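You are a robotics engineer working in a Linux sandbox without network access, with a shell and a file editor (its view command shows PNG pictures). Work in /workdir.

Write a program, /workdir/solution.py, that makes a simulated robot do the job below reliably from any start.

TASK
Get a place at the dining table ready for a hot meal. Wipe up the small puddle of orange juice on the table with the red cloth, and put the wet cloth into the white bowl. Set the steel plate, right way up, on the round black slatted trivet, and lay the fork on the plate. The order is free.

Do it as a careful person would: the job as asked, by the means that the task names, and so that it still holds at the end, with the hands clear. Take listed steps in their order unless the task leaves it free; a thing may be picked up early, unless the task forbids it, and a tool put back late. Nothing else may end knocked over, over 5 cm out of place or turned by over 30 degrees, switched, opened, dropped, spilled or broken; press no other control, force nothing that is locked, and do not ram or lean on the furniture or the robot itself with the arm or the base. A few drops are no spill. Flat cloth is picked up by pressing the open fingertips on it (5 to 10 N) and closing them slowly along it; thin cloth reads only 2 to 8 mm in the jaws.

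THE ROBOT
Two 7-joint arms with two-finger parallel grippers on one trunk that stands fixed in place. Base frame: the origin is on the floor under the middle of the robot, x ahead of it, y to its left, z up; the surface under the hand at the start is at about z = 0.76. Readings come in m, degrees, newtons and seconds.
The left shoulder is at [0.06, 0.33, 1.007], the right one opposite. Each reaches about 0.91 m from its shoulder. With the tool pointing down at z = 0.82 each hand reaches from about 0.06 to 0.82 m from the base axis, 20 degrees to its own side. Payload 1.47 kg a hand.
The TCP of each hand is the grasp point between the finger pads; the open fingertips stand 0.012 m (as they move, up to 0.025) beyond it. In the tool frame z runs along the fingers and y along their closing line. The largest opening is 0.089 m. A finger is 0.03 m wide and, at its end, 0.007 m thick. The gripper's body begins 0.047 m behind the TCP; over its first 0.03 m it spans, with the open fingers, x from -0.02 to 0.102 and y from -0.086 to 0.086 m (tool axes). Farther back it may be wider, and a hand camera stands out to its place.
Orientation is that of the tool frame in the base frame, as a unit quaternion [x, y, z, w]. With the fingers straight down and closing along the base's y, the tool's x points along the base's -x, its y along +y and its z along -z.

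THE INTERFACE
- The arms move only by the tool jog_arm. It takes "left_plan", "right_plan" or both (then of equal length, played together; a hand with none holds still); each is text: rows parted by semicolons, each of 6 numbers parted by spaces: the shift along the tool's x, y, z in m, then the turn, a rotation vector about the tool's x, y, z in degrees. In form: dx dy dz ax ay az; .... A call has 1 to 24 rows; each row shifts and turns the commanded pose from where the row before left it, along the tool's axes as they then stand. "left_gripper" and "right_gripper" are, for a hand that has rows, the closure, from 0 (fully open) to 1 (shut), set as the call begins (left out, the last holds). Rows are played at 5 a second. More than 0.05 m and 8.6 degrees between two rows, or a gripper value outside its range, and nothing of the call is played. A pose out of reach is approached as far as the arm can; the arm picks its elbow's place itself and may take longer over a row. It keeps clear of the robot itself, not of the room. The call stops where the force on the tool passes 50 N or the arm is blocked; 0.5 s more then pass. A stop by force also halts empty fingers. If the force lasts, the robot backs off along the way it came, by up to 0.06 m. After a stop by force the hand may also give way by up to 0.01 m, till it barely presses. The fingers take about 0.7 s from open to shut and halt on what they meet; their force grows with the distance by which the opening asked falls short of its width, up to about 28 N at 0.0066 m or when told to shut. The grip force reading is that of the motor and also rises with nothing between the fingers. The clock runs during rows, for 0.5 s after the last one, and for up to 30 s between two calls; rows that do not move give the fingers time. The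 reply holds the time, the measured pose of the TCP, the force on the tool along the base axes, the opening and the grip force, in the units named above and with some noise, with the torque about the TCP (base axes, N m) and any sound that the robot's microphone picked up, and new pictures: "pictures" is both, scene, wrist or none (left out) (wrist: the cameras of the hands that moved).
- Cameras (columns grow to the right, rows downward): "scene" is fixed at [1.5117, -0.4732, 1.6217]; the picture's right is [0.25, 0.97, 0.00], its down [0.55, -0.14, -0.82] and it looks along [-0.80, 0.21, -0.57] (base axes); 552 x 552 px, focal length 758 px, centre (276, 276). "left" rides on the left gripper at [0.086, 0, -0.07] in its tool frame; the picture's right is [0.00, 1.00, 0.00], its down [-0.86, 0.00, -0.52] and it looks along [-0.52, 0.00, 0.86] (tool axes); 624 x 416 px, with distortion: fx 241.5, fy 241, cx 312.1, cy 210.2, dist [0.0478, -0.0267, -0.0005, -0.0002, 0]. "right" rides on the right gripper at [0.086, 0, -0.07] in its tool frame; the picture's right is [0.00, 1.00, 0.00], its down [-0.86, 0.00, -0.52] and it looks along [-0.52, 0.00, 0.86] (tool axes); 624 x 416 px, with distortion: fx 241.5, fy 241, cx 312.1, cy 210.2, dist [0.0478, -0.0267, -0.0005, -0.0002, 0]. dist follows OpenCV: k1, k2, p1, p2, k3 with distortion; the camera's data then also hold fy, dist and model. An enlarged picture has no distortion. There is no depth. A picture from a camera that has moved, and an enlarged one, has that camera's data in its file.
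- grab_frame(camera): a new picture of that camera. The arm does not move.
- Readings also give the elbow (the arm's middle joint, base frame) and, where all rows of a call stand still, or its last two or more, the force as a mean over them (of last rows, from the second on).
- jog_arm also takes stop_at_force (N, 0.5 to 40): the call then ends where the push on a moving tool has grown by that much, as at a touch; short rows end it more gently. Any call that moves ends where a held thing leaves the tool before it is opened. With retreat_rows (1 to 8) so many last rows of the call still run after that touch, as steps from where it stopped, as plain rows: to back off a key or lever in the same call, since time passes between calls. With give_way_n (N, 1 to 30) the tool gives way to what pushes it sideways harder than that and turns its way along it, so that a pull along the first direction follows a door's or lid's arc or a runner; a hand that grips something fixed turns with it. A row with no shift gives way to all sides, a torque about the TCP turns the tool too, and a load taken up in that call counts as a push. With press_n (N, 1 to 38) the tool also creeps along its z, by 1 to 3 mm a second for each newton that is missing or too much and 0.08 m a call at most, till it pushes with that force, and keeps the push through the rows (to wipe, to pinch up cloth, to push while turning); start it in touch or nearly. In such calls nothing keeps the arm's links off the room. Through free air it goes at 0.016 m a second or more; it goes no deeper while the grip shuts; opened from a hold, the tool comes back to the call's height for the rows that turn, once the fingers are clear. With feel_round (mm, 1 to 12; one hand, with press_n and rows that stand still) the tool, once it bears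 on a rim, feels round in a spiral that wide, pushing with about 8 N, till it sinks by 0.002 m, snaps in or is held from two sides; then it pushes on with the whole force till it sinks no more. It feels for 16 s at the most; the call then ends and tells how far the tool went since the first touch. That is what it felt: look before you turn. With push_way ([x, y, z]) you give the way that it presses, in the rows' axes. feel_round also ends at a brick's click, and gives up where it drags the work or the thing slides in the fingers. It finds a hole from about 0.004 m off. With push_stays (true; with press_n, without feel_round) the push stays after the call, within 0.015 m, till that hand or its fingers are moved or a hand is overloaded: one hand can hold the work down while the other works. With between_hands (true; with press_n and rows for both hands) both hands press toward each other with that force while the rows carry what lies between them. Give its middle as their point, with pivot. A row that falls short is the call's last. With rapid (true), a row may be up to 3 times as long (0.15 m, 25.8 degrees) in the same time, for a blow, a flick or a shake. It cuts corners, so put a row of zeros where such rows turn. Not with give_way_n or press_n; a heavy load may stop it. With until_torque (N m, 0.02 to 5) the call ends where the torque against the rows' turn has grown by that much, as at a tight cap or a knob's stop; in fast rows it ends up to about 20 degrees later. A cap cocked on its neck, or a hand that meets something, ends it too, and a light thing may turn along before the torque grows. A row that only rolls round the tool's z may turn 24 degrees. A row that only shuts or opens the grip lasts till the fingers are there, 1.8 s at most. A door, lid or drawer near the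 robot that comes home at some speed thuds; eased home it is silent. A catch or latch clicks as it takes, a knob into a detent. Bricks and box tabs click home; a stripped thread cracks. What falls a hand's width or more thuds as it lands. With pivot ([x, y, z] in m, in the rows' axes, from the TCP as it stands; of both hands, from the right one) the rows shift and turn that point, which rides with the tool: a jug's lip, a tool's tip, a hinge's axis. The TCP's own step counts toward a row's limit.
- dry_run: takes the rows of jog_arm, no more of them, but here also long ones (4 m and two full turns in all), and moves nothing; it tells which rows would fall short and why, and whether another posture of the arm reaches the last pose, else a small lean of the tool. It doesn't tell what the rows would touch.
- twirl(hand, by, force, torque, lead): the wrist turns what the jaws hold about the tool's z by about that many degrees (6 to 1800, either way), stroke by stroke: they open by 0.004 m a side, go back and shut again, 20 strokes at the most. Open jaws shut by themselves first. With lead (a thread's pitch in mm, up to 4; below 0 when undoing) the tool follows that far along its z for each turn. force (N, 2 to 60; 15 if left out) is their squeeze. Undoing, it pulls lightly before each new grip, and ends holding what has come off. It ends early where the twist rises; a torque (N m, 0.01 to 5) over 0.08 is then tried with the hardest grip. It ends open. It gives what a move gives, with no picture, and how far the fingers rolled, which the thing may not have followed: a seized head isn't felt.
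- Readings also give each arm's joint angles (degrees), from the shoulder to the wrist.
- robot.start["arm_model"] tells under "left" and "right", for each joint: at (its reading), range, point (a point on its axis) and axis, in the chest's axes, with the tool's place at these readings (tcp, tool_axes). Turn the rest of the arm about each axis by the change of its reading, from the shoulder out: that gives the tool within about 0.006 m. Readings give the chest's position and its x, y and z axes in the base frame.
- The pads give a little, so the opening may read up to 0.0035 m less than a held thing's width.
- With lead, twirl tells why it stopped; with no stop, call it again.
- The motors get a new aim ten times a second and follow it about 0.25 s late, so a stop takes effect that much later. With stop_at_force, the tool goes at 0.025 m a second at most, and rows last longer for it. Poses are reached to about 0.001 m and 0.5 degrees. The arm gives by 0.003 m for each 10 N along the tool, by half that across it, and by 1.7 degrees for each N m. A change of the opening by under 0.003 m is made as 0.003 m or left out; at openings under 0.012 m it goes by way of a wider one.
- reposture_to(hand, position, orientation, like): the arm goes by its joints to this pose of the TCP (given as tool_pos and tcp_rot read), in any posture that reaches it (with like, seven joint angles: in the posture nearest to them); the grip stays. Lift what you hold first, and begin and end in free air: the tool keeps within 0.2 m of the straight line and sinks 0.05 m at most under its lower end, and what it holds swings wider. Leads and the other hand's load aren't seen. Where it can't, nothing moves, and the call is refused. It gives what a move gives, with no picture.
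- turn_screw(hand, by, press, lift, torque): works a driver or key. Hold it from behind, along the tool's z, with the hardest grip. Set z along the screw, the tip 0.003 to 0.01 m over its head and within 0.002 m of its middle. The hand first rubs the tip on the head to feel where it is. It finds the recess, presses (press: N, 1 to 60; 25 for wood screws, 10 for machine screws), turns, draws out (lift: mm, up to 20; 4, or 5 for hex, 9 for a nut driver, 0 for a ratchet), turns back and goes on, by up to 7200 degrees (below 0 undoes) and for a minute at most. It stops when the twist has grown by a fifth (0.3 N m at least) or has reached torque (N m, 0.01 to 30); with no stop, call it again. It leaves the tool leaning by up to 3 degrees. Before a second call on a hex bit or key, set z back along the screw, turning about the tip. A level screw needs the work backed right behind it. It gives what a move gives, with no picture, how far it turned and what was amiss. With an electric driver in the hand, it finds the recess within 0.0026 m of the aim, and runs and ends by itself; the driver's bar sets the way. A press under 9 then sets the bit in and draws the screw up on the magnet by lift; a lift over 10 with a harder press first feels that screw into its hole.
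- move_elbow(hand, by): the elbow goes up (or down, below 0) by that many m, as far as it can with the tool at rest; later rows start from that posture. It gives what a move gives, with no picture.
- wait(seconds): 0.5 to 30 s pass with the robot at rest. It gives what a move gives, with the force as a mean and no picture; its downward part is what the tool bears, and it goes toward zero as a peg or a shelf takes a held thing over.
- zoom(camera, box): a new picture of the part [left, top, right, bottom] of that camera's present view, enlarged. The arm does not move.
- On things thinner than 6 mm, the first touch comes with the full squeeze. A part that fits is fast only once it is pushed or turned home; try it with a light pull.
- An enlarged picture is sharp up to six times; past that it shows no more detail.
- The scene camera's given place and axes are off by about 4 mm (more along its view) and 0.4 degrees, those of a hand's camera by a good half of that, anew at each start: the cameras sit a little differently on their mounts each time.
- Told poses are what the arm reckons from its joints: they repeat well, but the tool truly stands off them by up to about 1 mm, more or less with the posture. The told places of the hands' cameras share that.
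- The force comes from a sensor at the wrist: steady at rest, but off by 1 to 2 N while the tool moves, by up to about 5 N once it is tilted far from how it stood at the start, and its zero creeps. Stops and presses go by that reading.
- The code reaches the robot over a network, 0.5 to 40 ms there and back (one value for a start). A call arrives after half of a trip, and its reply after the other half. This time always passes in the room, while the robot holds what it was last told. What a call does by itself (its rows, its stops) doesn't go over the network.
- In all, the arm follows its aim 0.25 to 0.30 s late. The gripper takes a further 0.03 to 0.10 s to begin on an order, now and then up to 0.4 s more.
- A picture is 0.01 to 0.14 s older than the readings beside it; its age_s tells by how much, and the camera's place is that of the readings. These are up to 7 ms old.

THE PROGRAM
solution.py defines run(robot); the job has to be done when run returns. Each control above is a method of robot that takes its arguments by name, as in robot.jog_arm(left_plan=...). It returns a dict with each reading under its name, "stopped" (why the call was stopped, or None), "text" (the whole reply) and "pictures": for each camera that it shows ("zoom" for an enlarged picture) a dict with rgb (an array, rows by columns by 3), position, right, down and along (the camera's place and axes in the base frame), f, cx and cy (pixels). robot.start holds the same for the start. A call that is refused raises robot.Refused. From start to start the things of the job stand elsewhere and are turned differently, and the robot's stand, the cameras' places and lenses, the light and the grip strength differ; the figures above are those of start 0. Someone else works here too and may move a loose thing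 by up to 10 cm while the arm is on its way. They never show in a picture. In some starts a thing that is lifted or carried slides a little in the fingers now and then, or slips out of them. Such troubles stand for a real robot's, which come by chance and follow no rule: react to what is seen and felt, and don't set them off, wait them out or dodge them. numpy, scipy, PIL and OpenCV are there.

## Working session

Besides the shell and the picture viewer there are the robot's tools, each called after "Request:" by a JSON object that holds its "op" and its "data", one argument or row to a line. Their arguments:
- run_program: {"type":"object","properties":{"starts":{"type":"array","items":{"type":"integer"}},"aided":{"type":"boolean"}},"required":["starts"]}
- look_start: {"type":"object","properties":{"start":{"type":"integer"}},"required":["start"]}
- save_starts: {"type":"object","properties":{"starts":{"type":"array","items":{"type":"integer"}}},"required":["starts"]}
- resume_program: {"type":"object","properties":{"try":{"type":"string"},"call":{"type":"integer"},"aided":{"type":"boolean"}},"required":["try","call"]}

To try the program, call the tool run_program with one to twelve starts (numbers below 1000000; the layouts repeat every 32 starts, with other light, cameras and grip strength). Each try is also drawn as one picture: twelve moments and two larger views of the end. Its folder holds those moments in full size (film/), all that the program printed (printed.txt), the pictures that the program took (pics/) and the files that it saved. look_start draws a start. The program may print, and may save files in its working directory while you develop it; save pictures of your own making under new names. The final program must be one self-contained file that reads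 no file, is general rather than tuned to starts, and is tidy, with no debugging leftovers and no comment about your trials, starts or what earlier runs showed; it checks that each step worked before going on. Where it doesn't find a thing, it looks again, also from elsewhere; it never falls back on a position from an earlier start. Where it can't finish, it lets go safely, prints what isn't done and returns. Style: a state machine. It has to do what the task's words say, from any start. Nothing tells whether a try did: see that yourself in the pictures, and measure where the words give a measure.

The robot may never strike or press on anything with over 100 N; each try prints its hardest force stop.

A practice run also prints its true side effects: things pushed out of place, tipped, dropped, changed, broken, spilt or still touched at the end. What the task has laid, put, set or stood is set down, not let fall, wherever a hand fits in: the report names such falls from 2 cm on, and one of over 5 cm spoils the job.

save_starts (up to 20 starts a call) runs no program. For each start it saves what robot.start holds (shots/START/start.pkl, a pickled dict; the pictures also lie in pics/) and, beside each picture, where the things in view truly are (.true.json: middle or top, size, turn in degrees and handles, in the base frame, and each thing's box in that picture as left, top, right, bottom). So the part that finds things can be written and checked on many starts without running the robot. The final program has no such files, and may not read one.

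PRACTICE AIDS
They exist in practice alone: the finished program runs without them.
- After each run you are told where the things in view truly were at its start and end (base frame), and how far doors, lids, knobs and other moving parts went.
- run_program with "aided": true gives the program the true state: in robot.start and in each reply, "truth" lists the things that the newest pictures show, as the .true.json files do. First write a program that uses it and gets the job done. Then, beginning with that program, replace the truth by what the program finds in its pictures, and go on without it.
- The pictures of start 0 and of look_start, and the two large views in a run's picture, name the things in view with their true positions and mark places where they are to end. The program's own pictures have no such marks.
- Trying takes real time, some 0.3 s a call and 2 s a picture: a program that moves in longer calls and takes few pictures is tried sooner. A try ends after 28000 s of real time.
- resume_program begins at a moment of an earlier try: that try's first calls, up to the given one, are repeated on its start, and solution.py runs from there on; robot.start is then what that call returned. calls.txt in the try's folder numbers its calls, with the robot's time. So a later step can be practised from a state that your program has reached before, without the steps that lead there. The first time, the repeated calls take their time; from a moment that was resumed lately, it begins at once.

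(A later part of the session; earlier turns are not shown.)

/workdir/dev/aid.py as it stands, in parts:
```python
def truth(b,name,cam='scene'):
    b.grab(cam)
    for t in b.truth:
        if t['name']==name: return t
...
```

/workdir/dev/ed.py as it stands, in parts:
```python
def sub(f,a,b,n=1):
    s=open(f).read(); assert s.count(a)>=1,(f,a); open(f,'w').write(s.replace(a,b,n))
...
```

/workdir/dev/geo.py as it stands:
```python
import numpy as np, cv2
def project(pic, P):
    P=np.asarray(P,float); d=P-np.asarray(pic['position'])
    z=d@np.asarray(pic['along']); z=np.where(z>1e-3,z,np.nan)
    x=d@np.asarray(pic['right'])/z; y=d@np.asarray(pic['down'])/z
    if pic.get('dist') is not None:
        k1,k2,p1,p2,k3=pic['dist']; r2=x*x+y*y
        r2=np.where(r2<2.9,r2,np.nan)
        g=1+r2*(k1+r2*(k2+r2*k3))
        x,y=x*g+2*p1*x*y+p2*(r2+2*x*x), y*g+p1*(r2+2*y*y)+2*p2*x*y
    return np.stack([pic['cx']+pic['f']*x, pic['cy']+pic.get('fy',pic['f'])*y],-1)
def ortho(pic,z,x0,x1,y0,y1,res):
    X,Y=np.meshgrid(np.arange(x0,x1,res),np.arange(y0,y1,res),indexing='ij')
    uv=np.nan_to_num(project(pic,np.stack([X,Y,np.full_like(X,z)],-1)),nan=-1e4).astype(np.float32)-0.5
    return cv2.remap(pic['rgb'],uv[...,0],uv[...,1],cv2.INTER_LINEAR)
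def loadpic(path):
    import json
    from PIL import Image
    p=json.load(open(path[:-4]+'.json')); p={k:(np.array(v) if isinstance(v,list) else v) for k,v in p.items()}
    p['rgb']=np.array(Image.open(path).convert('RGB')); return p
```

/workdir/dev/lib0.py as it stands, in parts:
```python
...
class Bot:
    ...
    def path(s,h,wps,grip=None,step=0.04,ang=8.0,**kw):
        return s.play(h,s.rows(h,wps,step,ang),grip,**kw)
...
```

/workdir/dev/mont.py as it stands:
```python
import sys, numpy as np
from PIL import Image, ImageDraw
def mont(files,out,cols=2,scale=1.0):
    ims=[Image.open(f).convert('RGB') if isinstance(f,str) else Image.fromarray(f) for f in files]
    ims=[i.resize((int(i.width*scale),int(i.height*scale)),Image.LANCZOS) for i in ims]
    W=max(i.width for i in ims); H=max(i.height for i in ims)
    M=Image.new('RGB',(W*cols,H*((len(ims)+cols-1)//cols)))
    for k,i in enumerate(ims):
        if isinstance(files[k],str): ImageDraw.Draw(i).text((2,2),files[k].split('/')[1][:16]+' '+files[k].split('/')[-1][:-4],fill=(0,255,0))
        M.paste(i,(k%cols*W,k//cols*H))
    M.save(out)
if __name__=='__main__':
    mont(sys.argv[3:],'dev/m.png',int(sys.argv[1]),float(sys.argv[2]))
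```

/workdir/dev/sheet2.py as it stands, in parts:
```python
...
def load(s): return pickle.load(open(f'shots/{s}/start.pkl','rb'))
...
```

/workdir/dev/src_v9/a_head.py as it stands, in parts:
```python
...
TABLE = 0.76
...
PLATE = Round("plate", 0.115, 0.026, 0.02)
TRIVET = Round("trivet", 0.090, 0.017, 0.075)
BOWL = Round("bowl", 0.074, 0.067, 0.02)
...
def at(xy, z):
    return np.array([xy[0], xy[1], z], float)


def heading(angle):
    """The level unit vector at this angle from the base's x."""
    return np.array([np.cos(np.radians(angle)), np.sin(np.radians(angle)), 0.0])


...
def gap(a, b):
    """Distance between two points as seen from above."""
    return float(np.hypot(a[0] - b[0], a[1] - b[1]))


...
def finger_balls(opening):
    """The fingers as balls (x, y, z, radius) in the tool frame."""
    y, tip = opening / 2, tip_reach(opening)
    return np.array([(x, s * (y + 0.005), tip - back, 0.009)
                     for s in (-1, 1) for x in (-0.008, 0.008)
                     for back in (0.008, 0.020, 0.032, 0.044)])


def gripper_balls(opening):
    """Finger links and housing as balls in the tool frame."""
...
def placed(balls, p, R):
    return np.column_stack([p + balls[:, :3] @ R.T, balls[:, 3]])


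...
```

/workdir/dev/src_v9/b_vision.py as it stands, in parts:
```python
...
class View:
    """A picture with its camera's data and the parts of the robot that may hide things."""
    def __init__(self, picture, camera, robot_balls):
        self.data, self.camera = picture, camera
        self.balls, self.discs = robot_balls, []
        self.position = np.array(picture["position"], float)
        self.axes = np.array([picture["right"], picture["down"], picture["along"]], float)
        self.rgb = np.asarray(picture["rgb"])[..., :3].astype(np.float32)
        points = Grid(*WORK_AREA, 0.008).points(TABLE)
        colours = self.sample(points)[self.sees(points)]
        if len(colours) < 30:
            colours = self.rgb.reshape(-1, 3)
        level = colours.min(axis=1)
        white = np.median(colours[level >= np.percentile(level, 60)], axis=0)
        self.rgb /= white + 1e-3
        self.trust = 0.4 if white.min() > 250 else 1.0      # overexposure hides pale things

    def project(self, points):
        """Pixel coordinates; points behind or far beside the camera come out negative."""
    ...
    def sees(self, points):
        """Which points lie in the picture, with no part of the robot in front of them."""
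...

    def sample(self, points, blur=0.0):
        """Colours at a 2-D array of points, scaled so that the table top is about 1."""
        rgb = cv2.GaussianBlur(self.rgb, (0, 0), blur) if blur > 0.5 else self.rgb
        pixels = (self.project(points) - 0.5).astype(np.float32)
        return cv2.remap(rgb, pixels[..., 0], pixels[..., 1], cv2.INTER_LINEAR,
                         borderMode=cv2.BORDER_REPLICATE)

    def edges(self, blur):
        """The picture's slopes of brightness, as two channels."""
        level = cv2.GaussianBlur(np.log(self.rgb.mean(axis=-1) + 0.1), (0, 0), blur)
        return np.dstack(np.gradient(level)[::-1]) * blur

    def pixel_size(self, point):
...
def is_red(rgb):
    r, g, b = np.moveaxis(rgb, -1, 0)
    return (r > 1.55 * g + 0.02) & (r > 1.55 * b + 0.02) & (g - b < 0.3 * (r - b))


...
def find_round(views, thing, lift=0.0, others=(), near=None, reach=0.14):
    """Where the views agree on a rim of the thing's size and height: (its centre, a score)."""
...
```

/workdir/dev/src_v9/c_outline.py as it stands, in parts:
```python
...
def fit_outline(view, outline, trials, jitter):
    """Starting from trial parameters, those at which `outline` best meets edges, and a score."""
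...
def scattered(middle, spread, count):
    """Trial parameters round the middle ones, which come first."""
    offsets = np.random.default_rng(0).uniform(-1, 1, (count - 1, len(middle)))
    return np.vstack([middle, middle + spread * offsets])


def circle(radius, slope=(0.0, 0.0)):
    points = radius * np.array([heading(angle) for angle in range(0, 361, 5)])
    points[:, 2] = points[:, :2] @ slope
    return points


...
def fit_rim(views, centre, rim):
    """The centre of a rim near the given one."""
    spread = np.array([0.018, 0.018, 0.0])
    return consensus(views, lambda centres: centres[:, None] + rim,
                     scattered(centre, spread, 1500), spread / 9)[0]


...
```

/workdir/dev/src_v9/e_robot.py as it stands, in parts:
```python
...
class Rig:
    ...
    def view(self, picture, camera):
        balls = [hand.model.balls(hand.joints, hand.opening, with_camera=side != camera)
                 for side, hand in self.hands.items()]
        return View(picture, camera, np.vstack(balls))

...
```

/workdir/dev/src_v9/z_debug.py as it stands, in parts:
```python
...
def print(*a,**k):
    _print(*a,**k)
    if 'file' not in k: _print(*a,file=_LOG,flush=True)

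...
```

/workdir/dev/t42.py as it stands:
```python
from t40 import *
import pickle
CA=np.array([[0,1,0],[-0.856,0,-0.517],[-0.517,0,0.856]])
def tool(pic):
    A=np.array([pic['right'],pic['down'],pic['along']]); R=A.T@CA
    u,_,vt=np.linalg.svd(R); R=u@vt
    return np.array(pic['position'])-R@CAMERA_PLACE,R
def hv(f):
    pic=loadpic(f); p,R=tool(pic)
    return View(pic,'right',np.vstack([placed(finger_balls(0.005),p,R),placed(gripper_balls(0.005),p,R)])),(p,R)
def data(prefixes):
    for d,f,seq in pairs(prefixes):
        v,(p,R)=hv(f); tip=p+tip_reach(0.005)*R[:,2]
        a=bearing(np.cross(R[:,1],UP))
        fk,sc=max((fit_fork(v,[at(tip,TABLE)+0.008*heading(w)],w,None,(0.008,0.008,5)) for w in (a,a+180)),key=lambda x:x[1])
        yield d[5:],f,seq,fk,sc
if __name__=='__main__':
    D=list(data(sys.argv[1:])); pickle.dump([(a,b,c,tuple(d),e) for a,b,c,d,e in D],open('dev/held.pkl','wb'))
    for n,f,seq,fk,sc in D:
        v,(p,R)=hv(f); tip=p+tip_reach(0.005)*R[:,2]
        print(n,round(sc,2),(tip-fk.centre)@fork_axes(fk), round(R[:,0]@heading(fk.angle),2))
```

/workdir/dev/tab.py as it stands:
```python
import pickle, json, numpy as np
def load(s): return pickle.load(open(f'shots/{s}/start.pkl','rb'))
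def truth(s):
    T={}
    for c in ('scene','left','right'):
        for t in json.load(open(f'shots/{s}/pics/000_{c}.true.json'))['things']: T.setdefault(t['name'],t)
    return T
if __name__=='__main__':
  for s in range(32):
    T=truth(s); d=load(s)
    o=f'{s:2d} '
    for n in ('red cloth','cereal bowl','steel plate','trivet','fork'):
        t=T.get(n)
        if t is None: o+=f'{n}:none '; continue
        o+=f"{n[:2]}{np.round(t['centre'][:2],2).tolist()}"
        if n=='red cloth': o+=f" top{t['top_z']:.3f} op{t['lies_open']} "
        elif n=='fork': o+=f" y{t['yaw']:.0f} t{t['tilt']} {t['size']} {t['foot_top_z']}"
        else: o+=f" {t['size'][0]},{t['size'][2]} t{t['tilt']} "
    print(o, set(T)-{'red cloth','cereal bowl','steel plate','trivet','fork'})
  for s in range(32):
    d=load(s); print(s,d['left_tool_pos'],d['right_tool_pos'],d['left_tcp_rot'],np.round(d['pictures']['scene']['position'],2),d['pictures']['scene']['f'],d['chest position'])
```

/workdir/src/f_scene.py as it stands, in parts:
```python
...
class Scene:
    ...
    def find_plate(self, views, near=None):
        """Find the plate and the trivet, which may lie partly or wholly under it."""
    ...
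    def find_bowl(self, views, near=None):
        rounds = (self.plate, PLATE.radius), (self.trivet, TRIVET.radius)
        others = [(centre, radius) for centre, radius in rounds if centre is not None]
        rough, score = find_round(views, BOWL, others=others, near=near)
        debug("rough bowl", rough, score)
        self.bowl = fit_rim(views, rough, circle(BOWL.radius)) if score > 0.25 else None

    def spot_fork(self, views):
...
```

View /workdir/dev/m2.png

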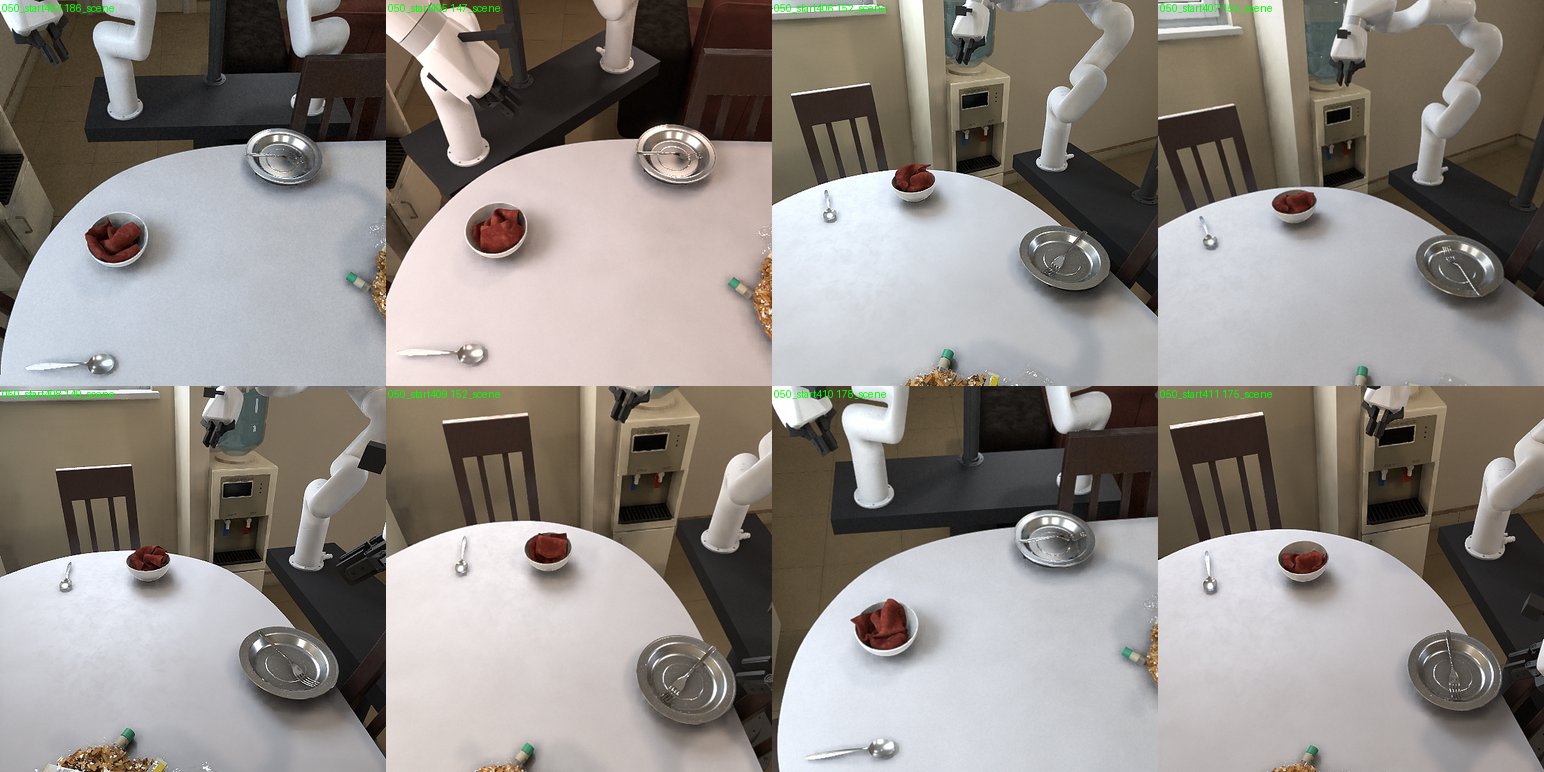

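View /workdir/runs/050_start408/film.png

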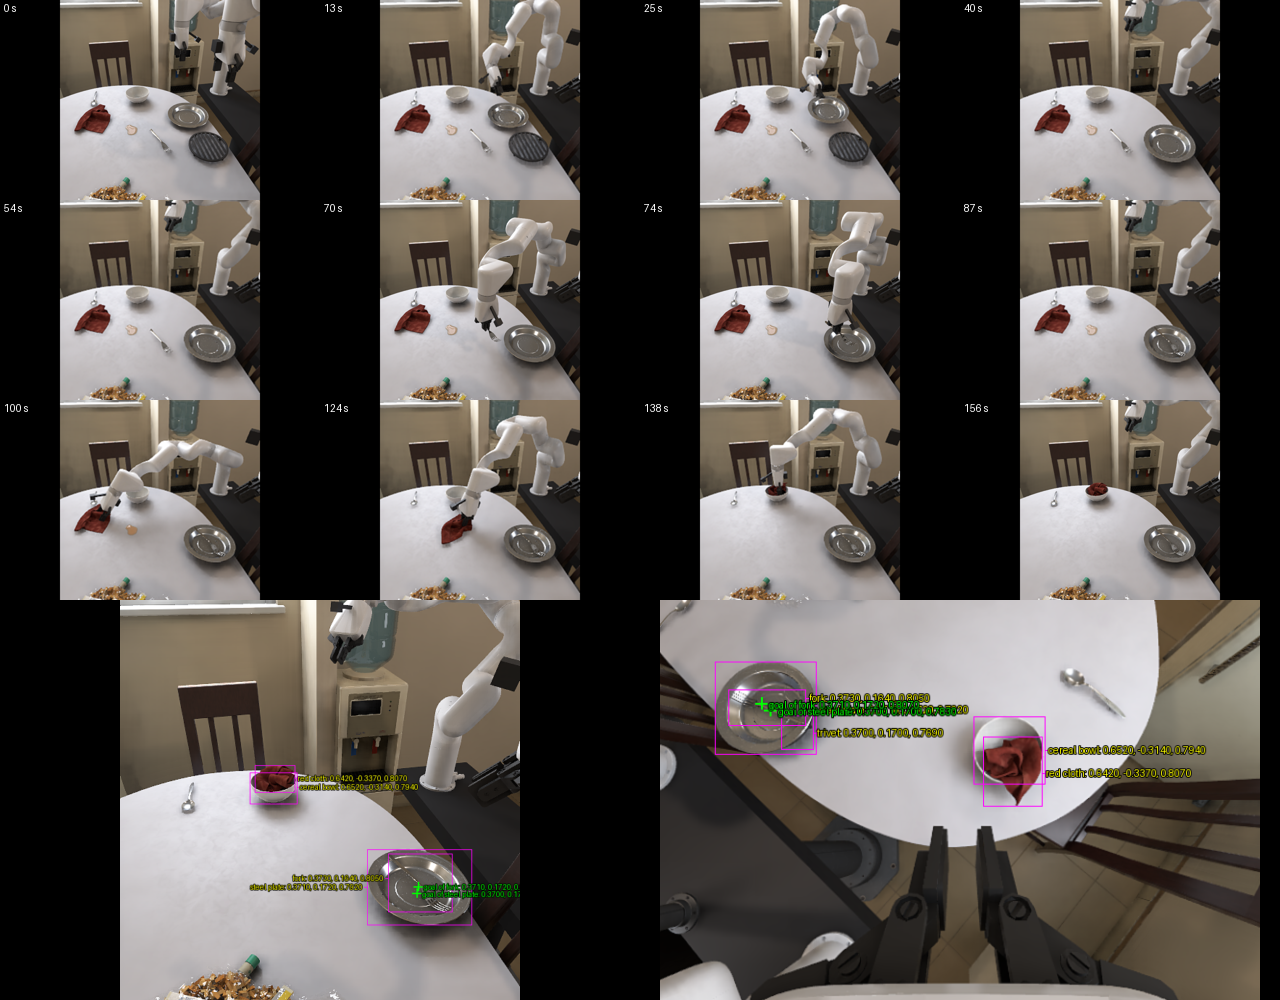

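```bash
cd /workdir && cat > dev/t52.py <<'EOF'
from t42 import *
for d in sys.argv[1:]:
    t=truth(int(d.split('start')[1])%32); b=np.array([*t['cereal bowl']['centre'][:2],TABLE+BOWL.height]) if 'cereal bowl' in t else None
    print(d,b)
    for f in sorted(glob.glob(d+'/pics/*.png'),key=lambda f:int(os.path.basename(f).split('_')[0]))[-24:]:
        if 'zoom' in f: continue
        v=View(loadpic(f),'x',np.zeros((0,4)))
        if v.sees(b+circle(0.07)).mean()<0.9: continue
        r,s=find_round([v],BOWL,near=b,reach=0.06)
        c=fit_rim([v],r,circle(BOWL.radius))
        print('  ',os.path.basename(f),np.round((c-b)[:2]*1000),round(s,2))
EOF
python3 dev/t52.py runs/050_start408 runs/050_start406; python3 dev/mont.py 3 0.8 runs/050_start408/pics/{129_right,136_right,138_scene,147_right,156_right}.png runs/050_start406/pics/{139_right,159_right}.png runs/049_start398/pics/{179_zoom,178_zoom}.png
```

```text
runs/050_start408 [ 0.65  -0.29   0.827]
   106_right.png [-3. -2.] 0.12
   113_scene.png [ -5. -32.] 0.3
   129_right.png [-16. -45.] 0.48
   131_scene.png [ -5. -32.] 0.56
   136_right.png [-16. -28.] 0.49
   138_scene.png [ -4. -32.] 0.53
   147_right.png [ -2. -25.] 0.54
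   149_scene.png [ -3. -54.] 0.62
   156_right.png [ -1. -23.] 0.55
runs/050_start406 [ 0.65  -0.29   0.827]
   109_right.png [-19.  44.] 0.14
   116_scene.png [17. 53.] 0.28
   132_right.png [-26. -25.] 0.35
   134_scene.png [-11. -29.] 0.52
   139_right.png [-26. -30.] 0.36
   141_scene.png [-10. -30.] 0.52
   150_right.png [ -5. -14.] 0.52
   152_scene.png [-14. -45.] 0.7
   159_right.png [ -5. -16.] 0.54
```

View /workdir/dev/m.png

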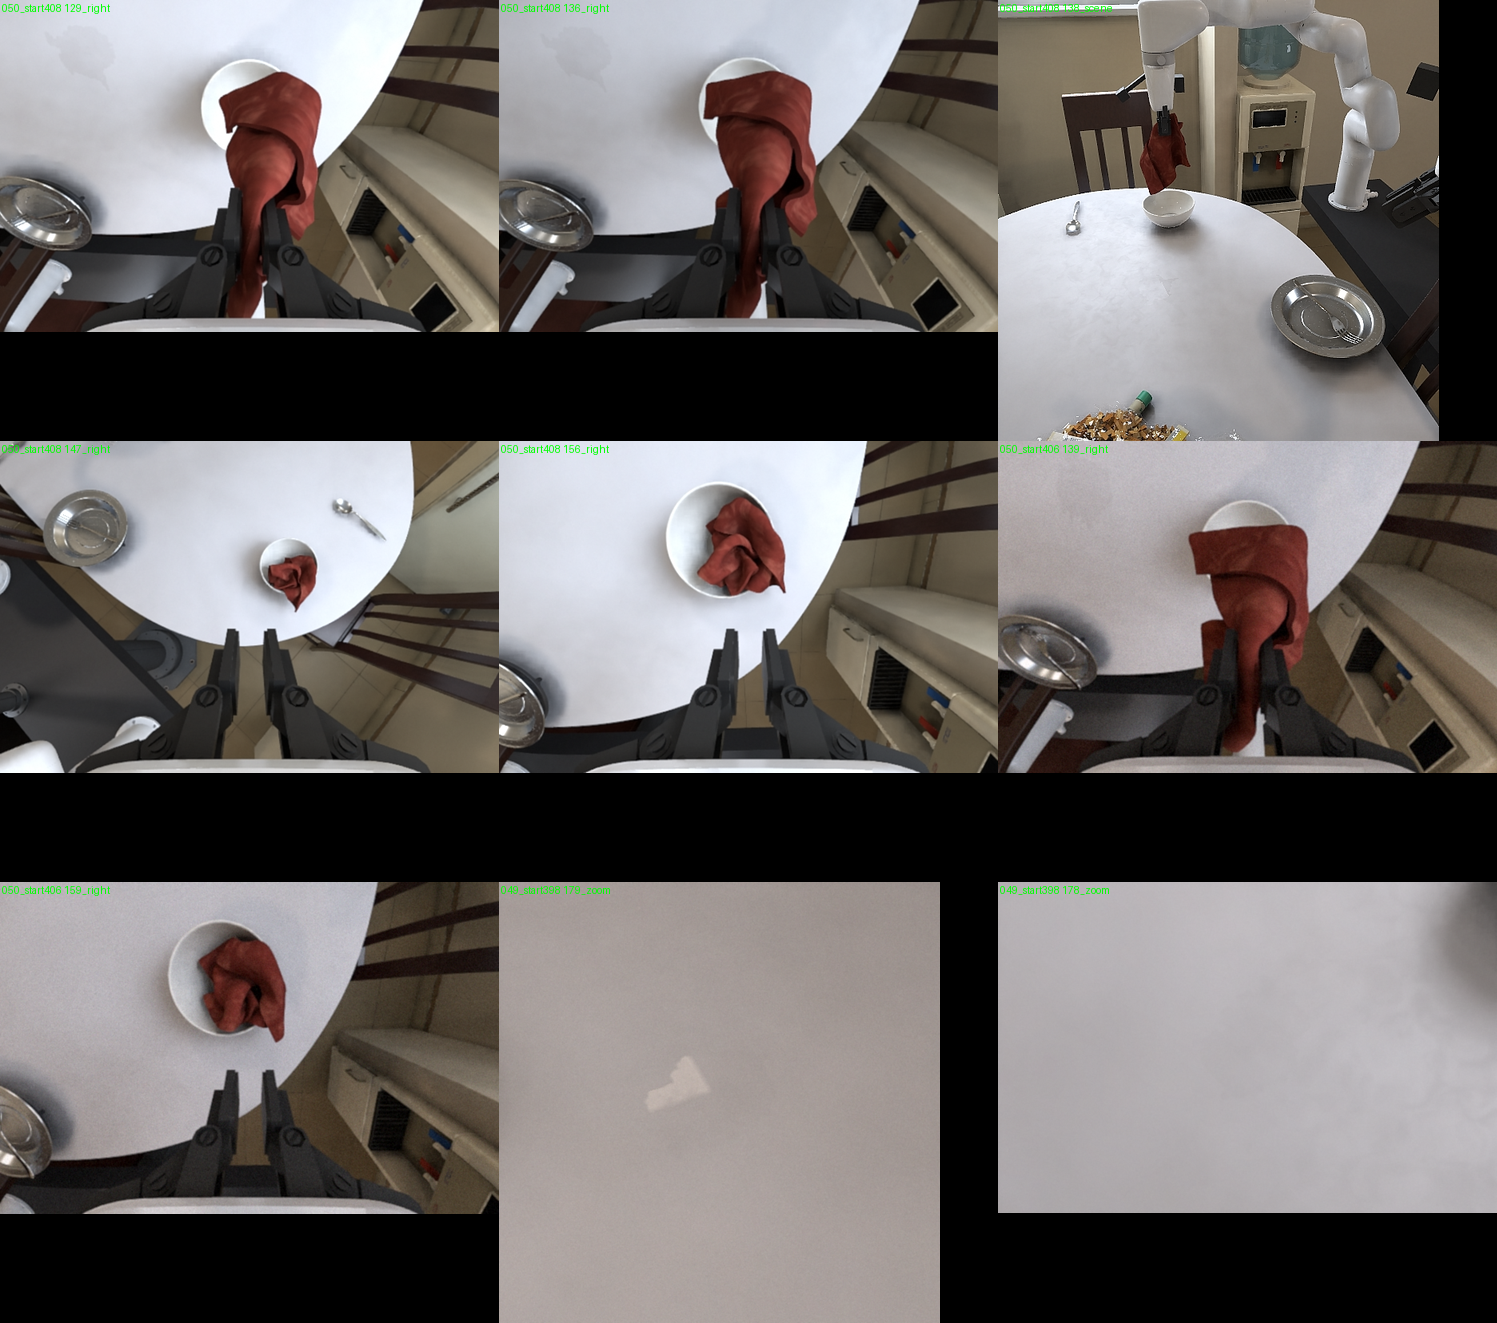

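```bash
cd /workdir && cat > dev/t53.py <<'EOF'
from t42 import *
ims=[]
for d,names in (('runs/050_start408',('008_scene','131_scene','138_scene','129_right','136_right','149_scene')),('runs/050_start406',('008_scene','141_scene','139_right'))):
    t=truth(int(d.split('start')[1])%32); b=np.array([*t['cereal bowl']['centre'][:2],TABLE+BOWL.height])
    for n in names:
        f=f'{d}/pics/{n}.png'
        v=View(loadpic(f),'x',np.zeros((0,4)))
        r,s=find_round([v],BOWL,near=b,reach=0.06)
        c=fit_rim([v],r,circle(BOWL.radius))
        print(n,np.round((r-b)[:2]*1000),np.round((c-b)[:2]*1000),round(s,2),v.position)
        m=v.project(b).astype(int); h=60 if 'scene' in n else 90
        x0,y0=max(m[0]-h,0),max(m[1]-h,0); k=420/(2*h)
        im=cv2.resize(np.asarray(v.data['rgb'])[y0:y0+2*h,x0:x0+2*h,:3],None,fx=k,fy=k,interpolation=cv2.INTER_CUBIC).copy()
        for cc,col in ((b,(0,255,0)),(c,(255,0,255))):
            for q in v.project(cc+circle(BOWL.radius))[::2]: cv2.circle(im,tuple(int(x) for x in (q-(x0,y0))*k),1,col,-1)
        ims.append(im)
mont(ims,'dev/m.png',3,1.0)
EOF
python3 dev/t53.py
```

```text
008_scene [ -4. -34.] [ -5. -32.] 0.55 [0.708 0.696 1.406]
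131_scene [ -4. -34.] [ -5. -32.] 0.56 [0.708 0.696 1.406]
138_scene [ -4. -37.] [ -4. -32.] 0.53 [0.708 0.696 1.406]
129_right [-19. -40.] [-16. -45.] 0.48 [ 0.731 -0.287  1.128]
136_right [-16. -28.] [-16. -28.] 0.49 [ 0.732 -0.289  1.127]
149_scene [ -1. -58.] [ -3. -54.] 0.62 [0.708 0.696 1.406]
008_scene [-10. -31.] [-11. -30.] 0.54 [0.862 0.625 1.431]
141_scene [-10. -31.] [-10. -30.] 0.52 [0.862 0.625 1.431]
139_right [-28. -28.] [-26. -30.] 0.36 [ 0.735 -0.287  1.127]
```

View /workdir/dev/m.png

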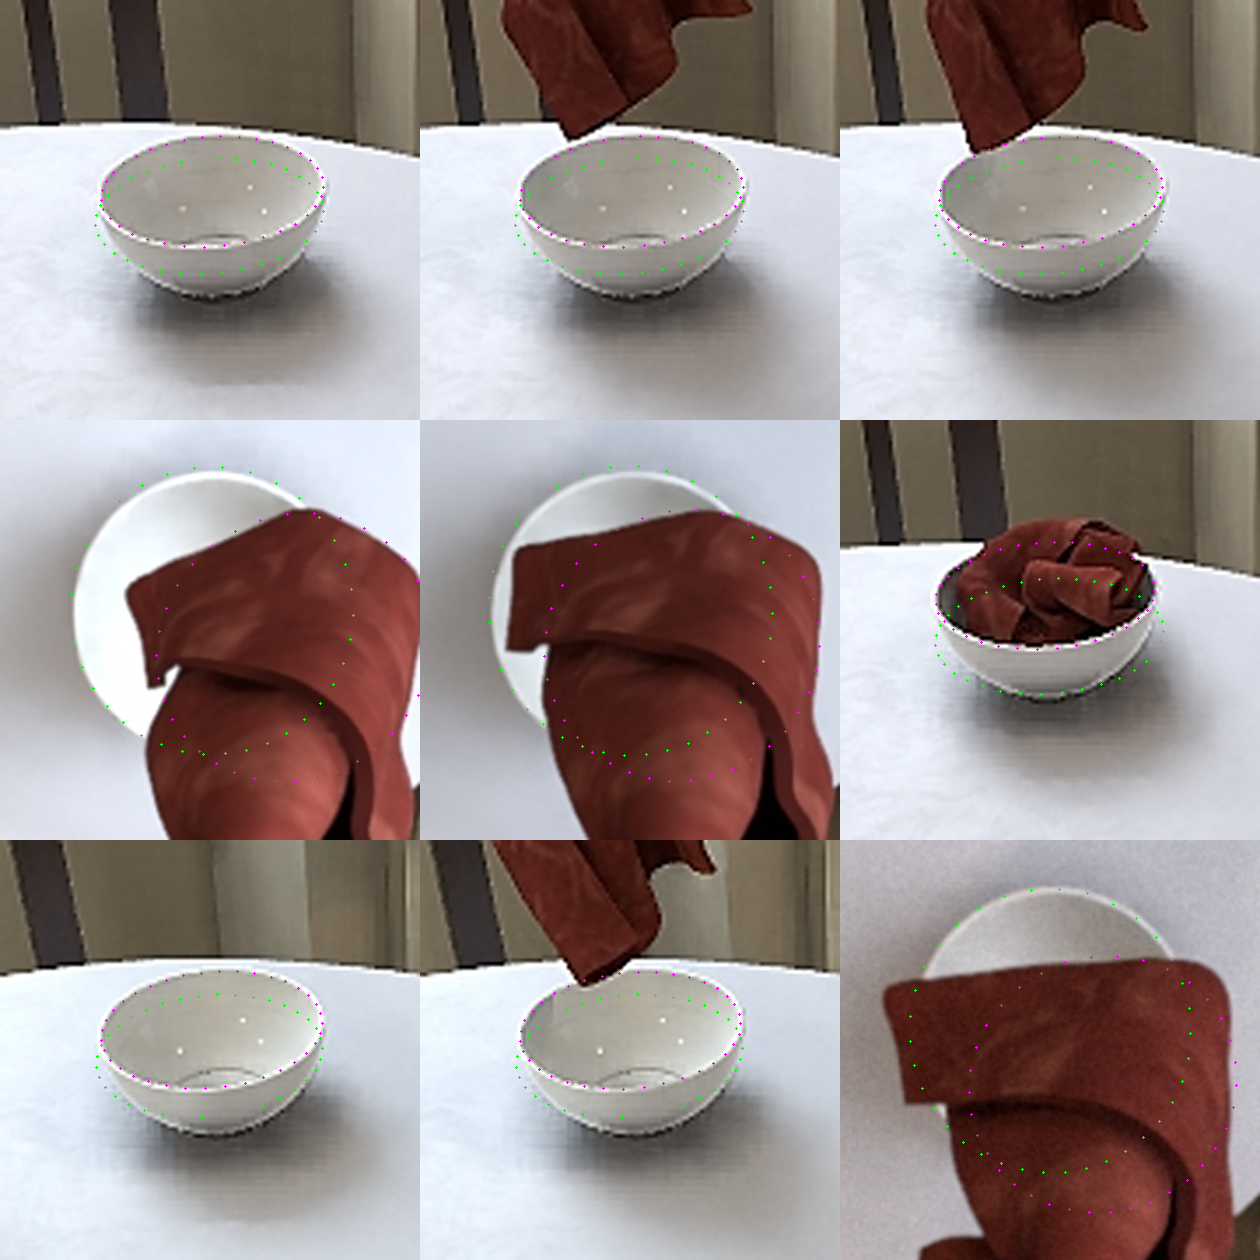

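```bash
cd /workdir && cat dev/t40.py | head -20; sed -n 1,30p dev/common.py; cat > dev/t54.py <<'EOF'
from t42 import *
import common
from multiprocessing import Pool
def triples(d):
    fs=sorted(glob.glob(d+'/pics/*.png'),key=lambda f:int(os.path.basename(f).split('_')[0]))
    num=[int(os.path.basename(f).split('_')[0]) for f in fs]; cam=[os.path.basename(f)[:-4].split('_')[1] for f in fs]
    return [fs[i:i+3] for i in range(3,len(fs)-2) if cam[i:i+3]==['right','left','scene'] and num[i+2]==num[i]+2]
def views(tr,op):
    out=[]
    for f,cam in zip(tr,('right','left','scene')):
        pic=loadpic(f); balls=np.zeros((0,4))
        if cam!='scene':
            p,R=tool(pic); o=op if cam=='right' else 0.015
            balls=np.vstack([placed(finger_balls(o),p,R),placed(gripper_balls(o),p,R)])
        out.append(View(pic,cam,balls))
    return out
def cases():
    for d in sorted(glob.glob('runs/0*')):
        if int(d[5:8])<16 or 'start' not in d or not os.path.exists(d+'/printed.txt'): continue
        t=truth(int(d.split('start')[1])%32); b=np.array([*t['cereal bowl']['centre'][:2],TABLE+BOWL.height])
        T=triples(d)
        if len(T)<8: continue
        p,R=tool(loadpic(T[-2][0]))
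        if gap(p,b)<0.03: yield d[5:],T,b,t
class S(Scene):
    def __init__(s,t): s.plate=at(t['trivet']['centre'],0.803); s.trivet=at(t['trivet']['centre'],0.777); s.bowl=None
def one(c):
    n,T,b,t=c; s=S(t); out=[]
    for tr,op,near in ((T[-2],0.008,b),(T[-2],0.008,b+0.07*heading(hash(int(n[-3:]))*37%360)),(T[0],0.015,None),(T[-1],0.015,None)):
        if near is None and tr is T[0]: s.plate=at(t['steel plate']['centre'],0.786)
        else: s.plate=at(t['trivet']['centre'],0.803)
        s.find_bowl(views(tr,op),near=near); out.append(np.nan if s.bowl is None else gap(s.bowl,b)*1000)
    return n,out
if __name__=='__main__':
    with Pool(os.cpu_count()) as p: R=p.map(one,list(cases()))
    E=np.array([r[1] for r in R]); print(len(E))
    for k,name in enumerate(('stow','stow moved','first','last')):
        print(name,'none',np.isnan(E[:,k]).sum(),np.nanpercentile(E[:,k],[50,90,97,100]).round(1),[(r[0],round(r[1][k])) for r in R if r[1][k]>15])
EOF
time python3 dev/t54.py
```

```text
from common import *
from PIL import Image, ImageDraw
import json
def pairs(prefixes):
    for pre in prefixes:
        for d in sorted(glob.glob('runs/'+pre+'*')):
            fs=sorted(glob.glob(d+'/pics/*.png'),key=lambda f:int(os.path.basename(f).split('_')[0]))
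            num=[int(os.path.basename(f).split('_')[0]) for f in fs]; cam=[os.path.basename(f)[:-4].split('_')[1] for f in fs]
            for i,f in enumerate(fs[:-4]):
                if cam[i] in('right','left') and num[i+1]>num[i]+1 and num[i-1]<num[i]-1:
                    j=json.load(open(f[:-4]+'.json'))
                    if j['position'][2]<0.90 and cam[i+1:i+4]==['right','left','scene'] and num[i+1]-num[i]<=4:
                        seq=[]; k=i+1
                        while cam[k:k+3]==['right','left','scene'] and cam[k+3]!='zoom' and (not seq or num[k]-num[k-1]<=3):
                            seq.append(fs[k+(cam[i]=='left')]); k+=3
                        yield d,f,seq
if __name__=='__main__':
    ims=[]
    for d,f,seq in pairs(sys.argv[1:]):
        row=[]
import sys, glob, os, time; sys.path.insert(0,'/workdir/dev')
from tab import load, truth
from mont import mont
from geo import loadpic
for f in sorted(glob.glob('/workdir/src/[a-h]*.py')): exec(compile(open(f).read(),f,'exec'))
def debug(*a): pass
np.set_printoptions(precision=3,suppress=True,linewidth=200)
STARTS=sorted(int(s) for s in os.listdir('/workdir/shots'))
def start_views(d):
    K={h:Kinematics(d,h) for h in SIDES}; V={}
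    for cam in ('scene','right','left'):
        B=[]
        for h in SIDES:
            p=np.array(d[h+'_tool_pos']); R=Rot.from_quat(d[h+'_tcp_rot']).as_matrix(); w=d[h+'_gripper_width']
            B+=[placed(finger_balls(w),p,R),placed(gripper_balls(w),p,R),K[h].stand_balls()]
            if h!=cam: B+=[placed(CAMERA_BALLS,p,R),K[h].link_balls(np.radians(d[h+'_joint angles']))]
        V[cam]=View(d['pictures'][cam],cam,np.vstack(B))
    return V
def u8(rgb,seen=None):
    o=np.clip(rgb*190,0,255).astype(np.uint8)
    if seen is not None: o[~seen]=(o[~seen]*0.6+np.array([0,0,100])).astype(np.uint8)
    return o
def run_views(d):
    import pickle
    fs=[f for f in sorted(glob.glob(d+'/pics/*.png'),key=lambda f:int(os.path.basename(f).split('_')[0])) if not os.path.basename(f).startswith('000')]
    B=pickle.load(open(d+'/balls.pkl','rb')) if os.path.exists(d+'/balls.pkl') else [('right',np.zeros((0,4)))]*len(fs)
    return {int(os.path.basename(f).split('_')[0]):(lambda f=f,b=b:View(loadpic(f),*b)) for f,b in zip(fs,B)}multiprocessing.pool.RemoteTraceback: 
"""
Traceback (most recent call last):
  File "/workdir/dev/t54.py", line 29, in one
    for tr,op,near in ((T[-2],0.008,b),(T[-2],0.008,b+0.07*heading(hash(int(n[-3:]))*37%360)),(T[0],0.015,None),(T[-1],0.015,None)):
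                                                                        ~~~^^^^^^^^
ValueError: invalid literal for int() with base 10: 't15'
"""

The above exception was the direct cause of the following exception:

Traceback (most recent call last):
  File "/workdir/dev/t54.py", line 35, in <module>
    with Pool(os.cpu_count()) as p: R=p.map(one,list(cases()))
                                      ~~~~~^^^^^^^^^^^^^^^^^^^
ValueError: invalid literal for int() with base 10: 't15'

real	1m34.052s
user	2m16.434s
sys	0m29.762s
```

```bash
cd /workdir && sed -i "s/hash(int(n\[-3:\]))/int(n.split('start')[1])/" dev/t54.py && time python3 dev/t54.py
```

```text
169
stow none 0 [ 3.   5.7 15.5 34. ] [('025_start18', 15), ('033_start343', 16), ('042_start347', 16), ('049_start399', 16), ('050_start406', 34), ('050_start408', 32)]
stow moved none 0 [ 3.   5.8 15.6 34. ] [('025_start18', 16), ('033_start343', 16), ('042_start347', 16), ('049_start392', 21), ('049_start399', 16), ('050_start406', 34), ('050_start408', 32)]
first none 0 [ 3.9  7.5 10.2 13.5] []
last none 0 [ 3.9  8.5 12.4 63.5] [('025_start9', 18), ('050_start406', 55), ('050_start408', 63)]
real	1m52.530s
user	2m51.127s
sys	0m36.163s
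```

```bash
cd /workdir && cat > dev/t55.py <<'EOF'
from t54 import *
def camera_turn(view, rims):
    rays = np.vstack(rims) - view.position
    def outlines(swings):
        return view.position + rays + np.cross((swings @ view.axes[:2])[:, None], rays)
    swing, score = fit_outline(view, outlines, scattered(np.zeros(2), np.full(2, 0.025), 1500), np.full(2, 0.002))
    return Rot.from_rotvec(swing @ view.axes[:2]).as_matrix(), score, np.degrees(swing)
def one(c):
    n,T,b,t=c; s=S(t); s.top=None; s.trivet=None; s.grid=None
    V=views(T[0],0.015); s.find_plate(V); s.find_bowl(V)
    known=[(c,th) for c,th in ((s.plate,PLATE),(s.trivet,TRIVET),(s.bowl,BOWL)) if c is not None]
    true={'plate':at(t['steel plate']['centre'],0.786),'trivet':at(t['trivet']['centre'],0.777),'bowl':b}
    M,score,sw=camera_turn(V[2],[c+circle(th.radius) for c,th in known])
    def err(v):
        out=[]
        for c,th in known:
            r,_=find_round([v],th,near=true[th.name],reach=0.05); out.append(gap(fit_rim([v],r,circle(th.radius)),true[th.name])*1000)
        return out
    e0=err(V[2]); V[2].axes=V[2].axes@M; e1=err(V[2])
    ec=[gap(c,true[th.name])*1000 for c,th in known]
    out=[]
    s=S(t)
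    for tr,op,near in ((T[-2],0.008,b),(T[-1],0.015,None)):
        W=views(tr,op); W[2].axes=W[2].axes@M
        s.find_bowl(W,near=near); out.append(np.nan if s.bowl is None else gap(s.bowl,b)*1000)
    return n,score,sw,e0,e1,ec,out,M
if __name__=='__main__':
    with Pool(os.cpu_count()) as p: R=p.map(one,list(cases()))
    pickle.dump(R,open('dev/align.pkl','wb'))
    print('score',np.percentile([r[1] for r in R],[0,3,50,100]),'swing',np.abs([r[2] for r in R]).max(axis=0),np.std([r[2] for r in R],axis=0))
    F=[r for r in R if len(r[3])==3]; print(len(R),len(F))
    for k,name in ((3,'scene raw'),(4,'scene aligned'),(5,'consensus'),(6,'stow,last')):
        print(name); print(np.nanpercentile([r[k] for r in F],[50,90,97,100],axis=0).T.round(1))
    print([(r[0],np.round(r[4])) for r in F if max(r[4])>15]); print([(r[0],np.round(r[6])) for r in F if max(r[6])>12])
EOF
time python3 dev/t55.py
```

```text
score [0.376 0.562 0.685 0.748] swing [0.808 0.696] [0.22  0.209]
169 169
scene raw
[[ 8.3 21.4 32.9 47. ]
 [ 8.4 17.  19.7 27.2]
 [ 7.3 12.9 16.6 55.7]]
scene aligned
[[ 3.6 12.  25.7 33.5]
 [ 3.5  8.   9.5 10.9]
 [ 3.3  6.1  8.6 55.5]]
consensus
[[ 2.9  4.9  5.6  8.6]
 [ 2.4  4.5  5.3  7.6]
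 [ 3.9  7.5 10.2 13.5]]
stow,last
[[ 2.9  5.1 10.4 16.8]
 [ 3.7  6.9  9.2 26.5]]
[('016_start195', array([23.,  4.,  2.])), ('017_start201', array([ 2.,  8., 55.])), ('017_start204', array([22.,  3.,  5.])), ('017_start205', array([24.,  4.,  3.])), ('017_start206', array([20.,  4.,  1.])), ('023_start273', array([21.,  3.,  3.])), ('027_start321', array([19.,  2.,  2.])), ('027_start322', array([29.,  7.,  4.])), ('042_start349', array([27.,  8.,  4.])), ('042_start353', array([25.,  3.,  4.])), ('045_start353', array([26.,  3.,  4.])), ('046_start353', array([25.,  3.,  4.])), ('047_start375', array([21.,  2.,  4.])), ('047_start376', array([28.,  5.,  9.])), ('047_start377', array([34.,  8.,  3.])), ('048_start384', array([27.,  4.,  7.])), ('048_start388', array([24.,  3.,  3.]))]
[('025_start18', array([16., 14.])), ('025_start9', array([14., 17.])), ('027_start328', array([12., 10.])), ('042_start347', array([17.,  2.])), ('049_start399', array([15.,  2.])), ('050_start406', array([ 4., 15.])), ('050_start408', array([ 2., 27.]))]
real	3m0.165s
user	5m13.354s
sys	0m26.582s
```

```bash
cd /workdir && python3 - <<'EOF'
exec(open('dev/ed.py').read())
f='src/b_vision.py'
sub(f,'''        self.balls, self.discs = robot_balls, []
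''','''        self.balls, self.discs, self.covered = robot_balls, [], False
''')
sub(f,'''    def sample(self, points, blur=0.0):''','''    def past_cloth(self):
        """The same view, blind to the edges of the red cloth."""
        view = copy.copy(self)
        view.covered = ndimage.maximum_filter(is_red(self.rgb), size=9)[..., None]
        return view

    def sample(self, points, blur=0.0):''')
sub(f,'''        return np.dstack(np.gradient(level)[::-1]) * blur
''','''        return np.where(self.covered, 0, np.dstack(np.gradient(level)[::-1]) * blur)
''')
sub('src/f_scene.py','''        self.bowl = fit_rim(views, rough, circle(BOWL.radius)) if score > 0.25 else None
''','''        views = [view.past_cloth() for view in views]
        self.bowl = fit_rim(views, rough, circle(BOWL.radius)) if score > 0.25 else None
''')
EOF
cat > dev/t56.py <<'EOF'
from t54 import *
A={r[0]:r[7] for r in pickle.load(open('dev/align.pkl','rb'))}
def one(c):
    n,T,b,t=c; s=S(t); out=[]
    for tr,op,near in ((T[-2],0.008,b+0.07*heading(int(n.split('start')[1])*37%360)),(T[-1],0.015,None)):
        W=views(tr,op)
        if near is not None:
            s.find_bowl(W,near=near); out.append(np.nan if s.bowl is None else gap(s.bowl,b)*1000)
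        W[2].axes=W[2].axes@A[n]
        s.find_bowl(W,near=near); out.append(np.nan if s.bowl is None else gap(s.bowl,b)*1000)
    return n,out
if __name__=='__main__':
    with Pool(os.cpu_count()) as p: R=p.map(one,list(cases()))
    E=np.array([r[1] for r in R]); print(len(E))
    for k,name in enumerate(('stow raw','stow aligned','last aligned')):
        print(name,'none',np.isnan(E[:,k]).sum(),np.nanpercentile(E[:,k],[50,90,97,100]).round(1),[(r[0],round(r[1][k])) for r in R if r[1][k]>10])
EOF
time python3 dev/t56.py
```

```text
169
stow raw none 0 [ 3.1  5.6  6.9 14.4] [('025_start18', 14), ('025_start9', 14), ('050_start404', 11), ('050_start406', 12)]
stow aligned none 0 [ 2.8  4.9  5.7 14.4] [('025_start18', 14), ('025_start9', 13)]
last aligned none 0 [ 4.2  7.7 11.1 25.7] [('025_start18', 16), ('025_start9', 17), ('027_start328', 11), ('033_start341', 11), ('042_start352', 12), ('045_start352', 11), ('047_start370', 10), ('050_start406', 15), ('050_start408', 26)]
real	1m17.051s
user	2m3.495s
sys	0m19.103s
```

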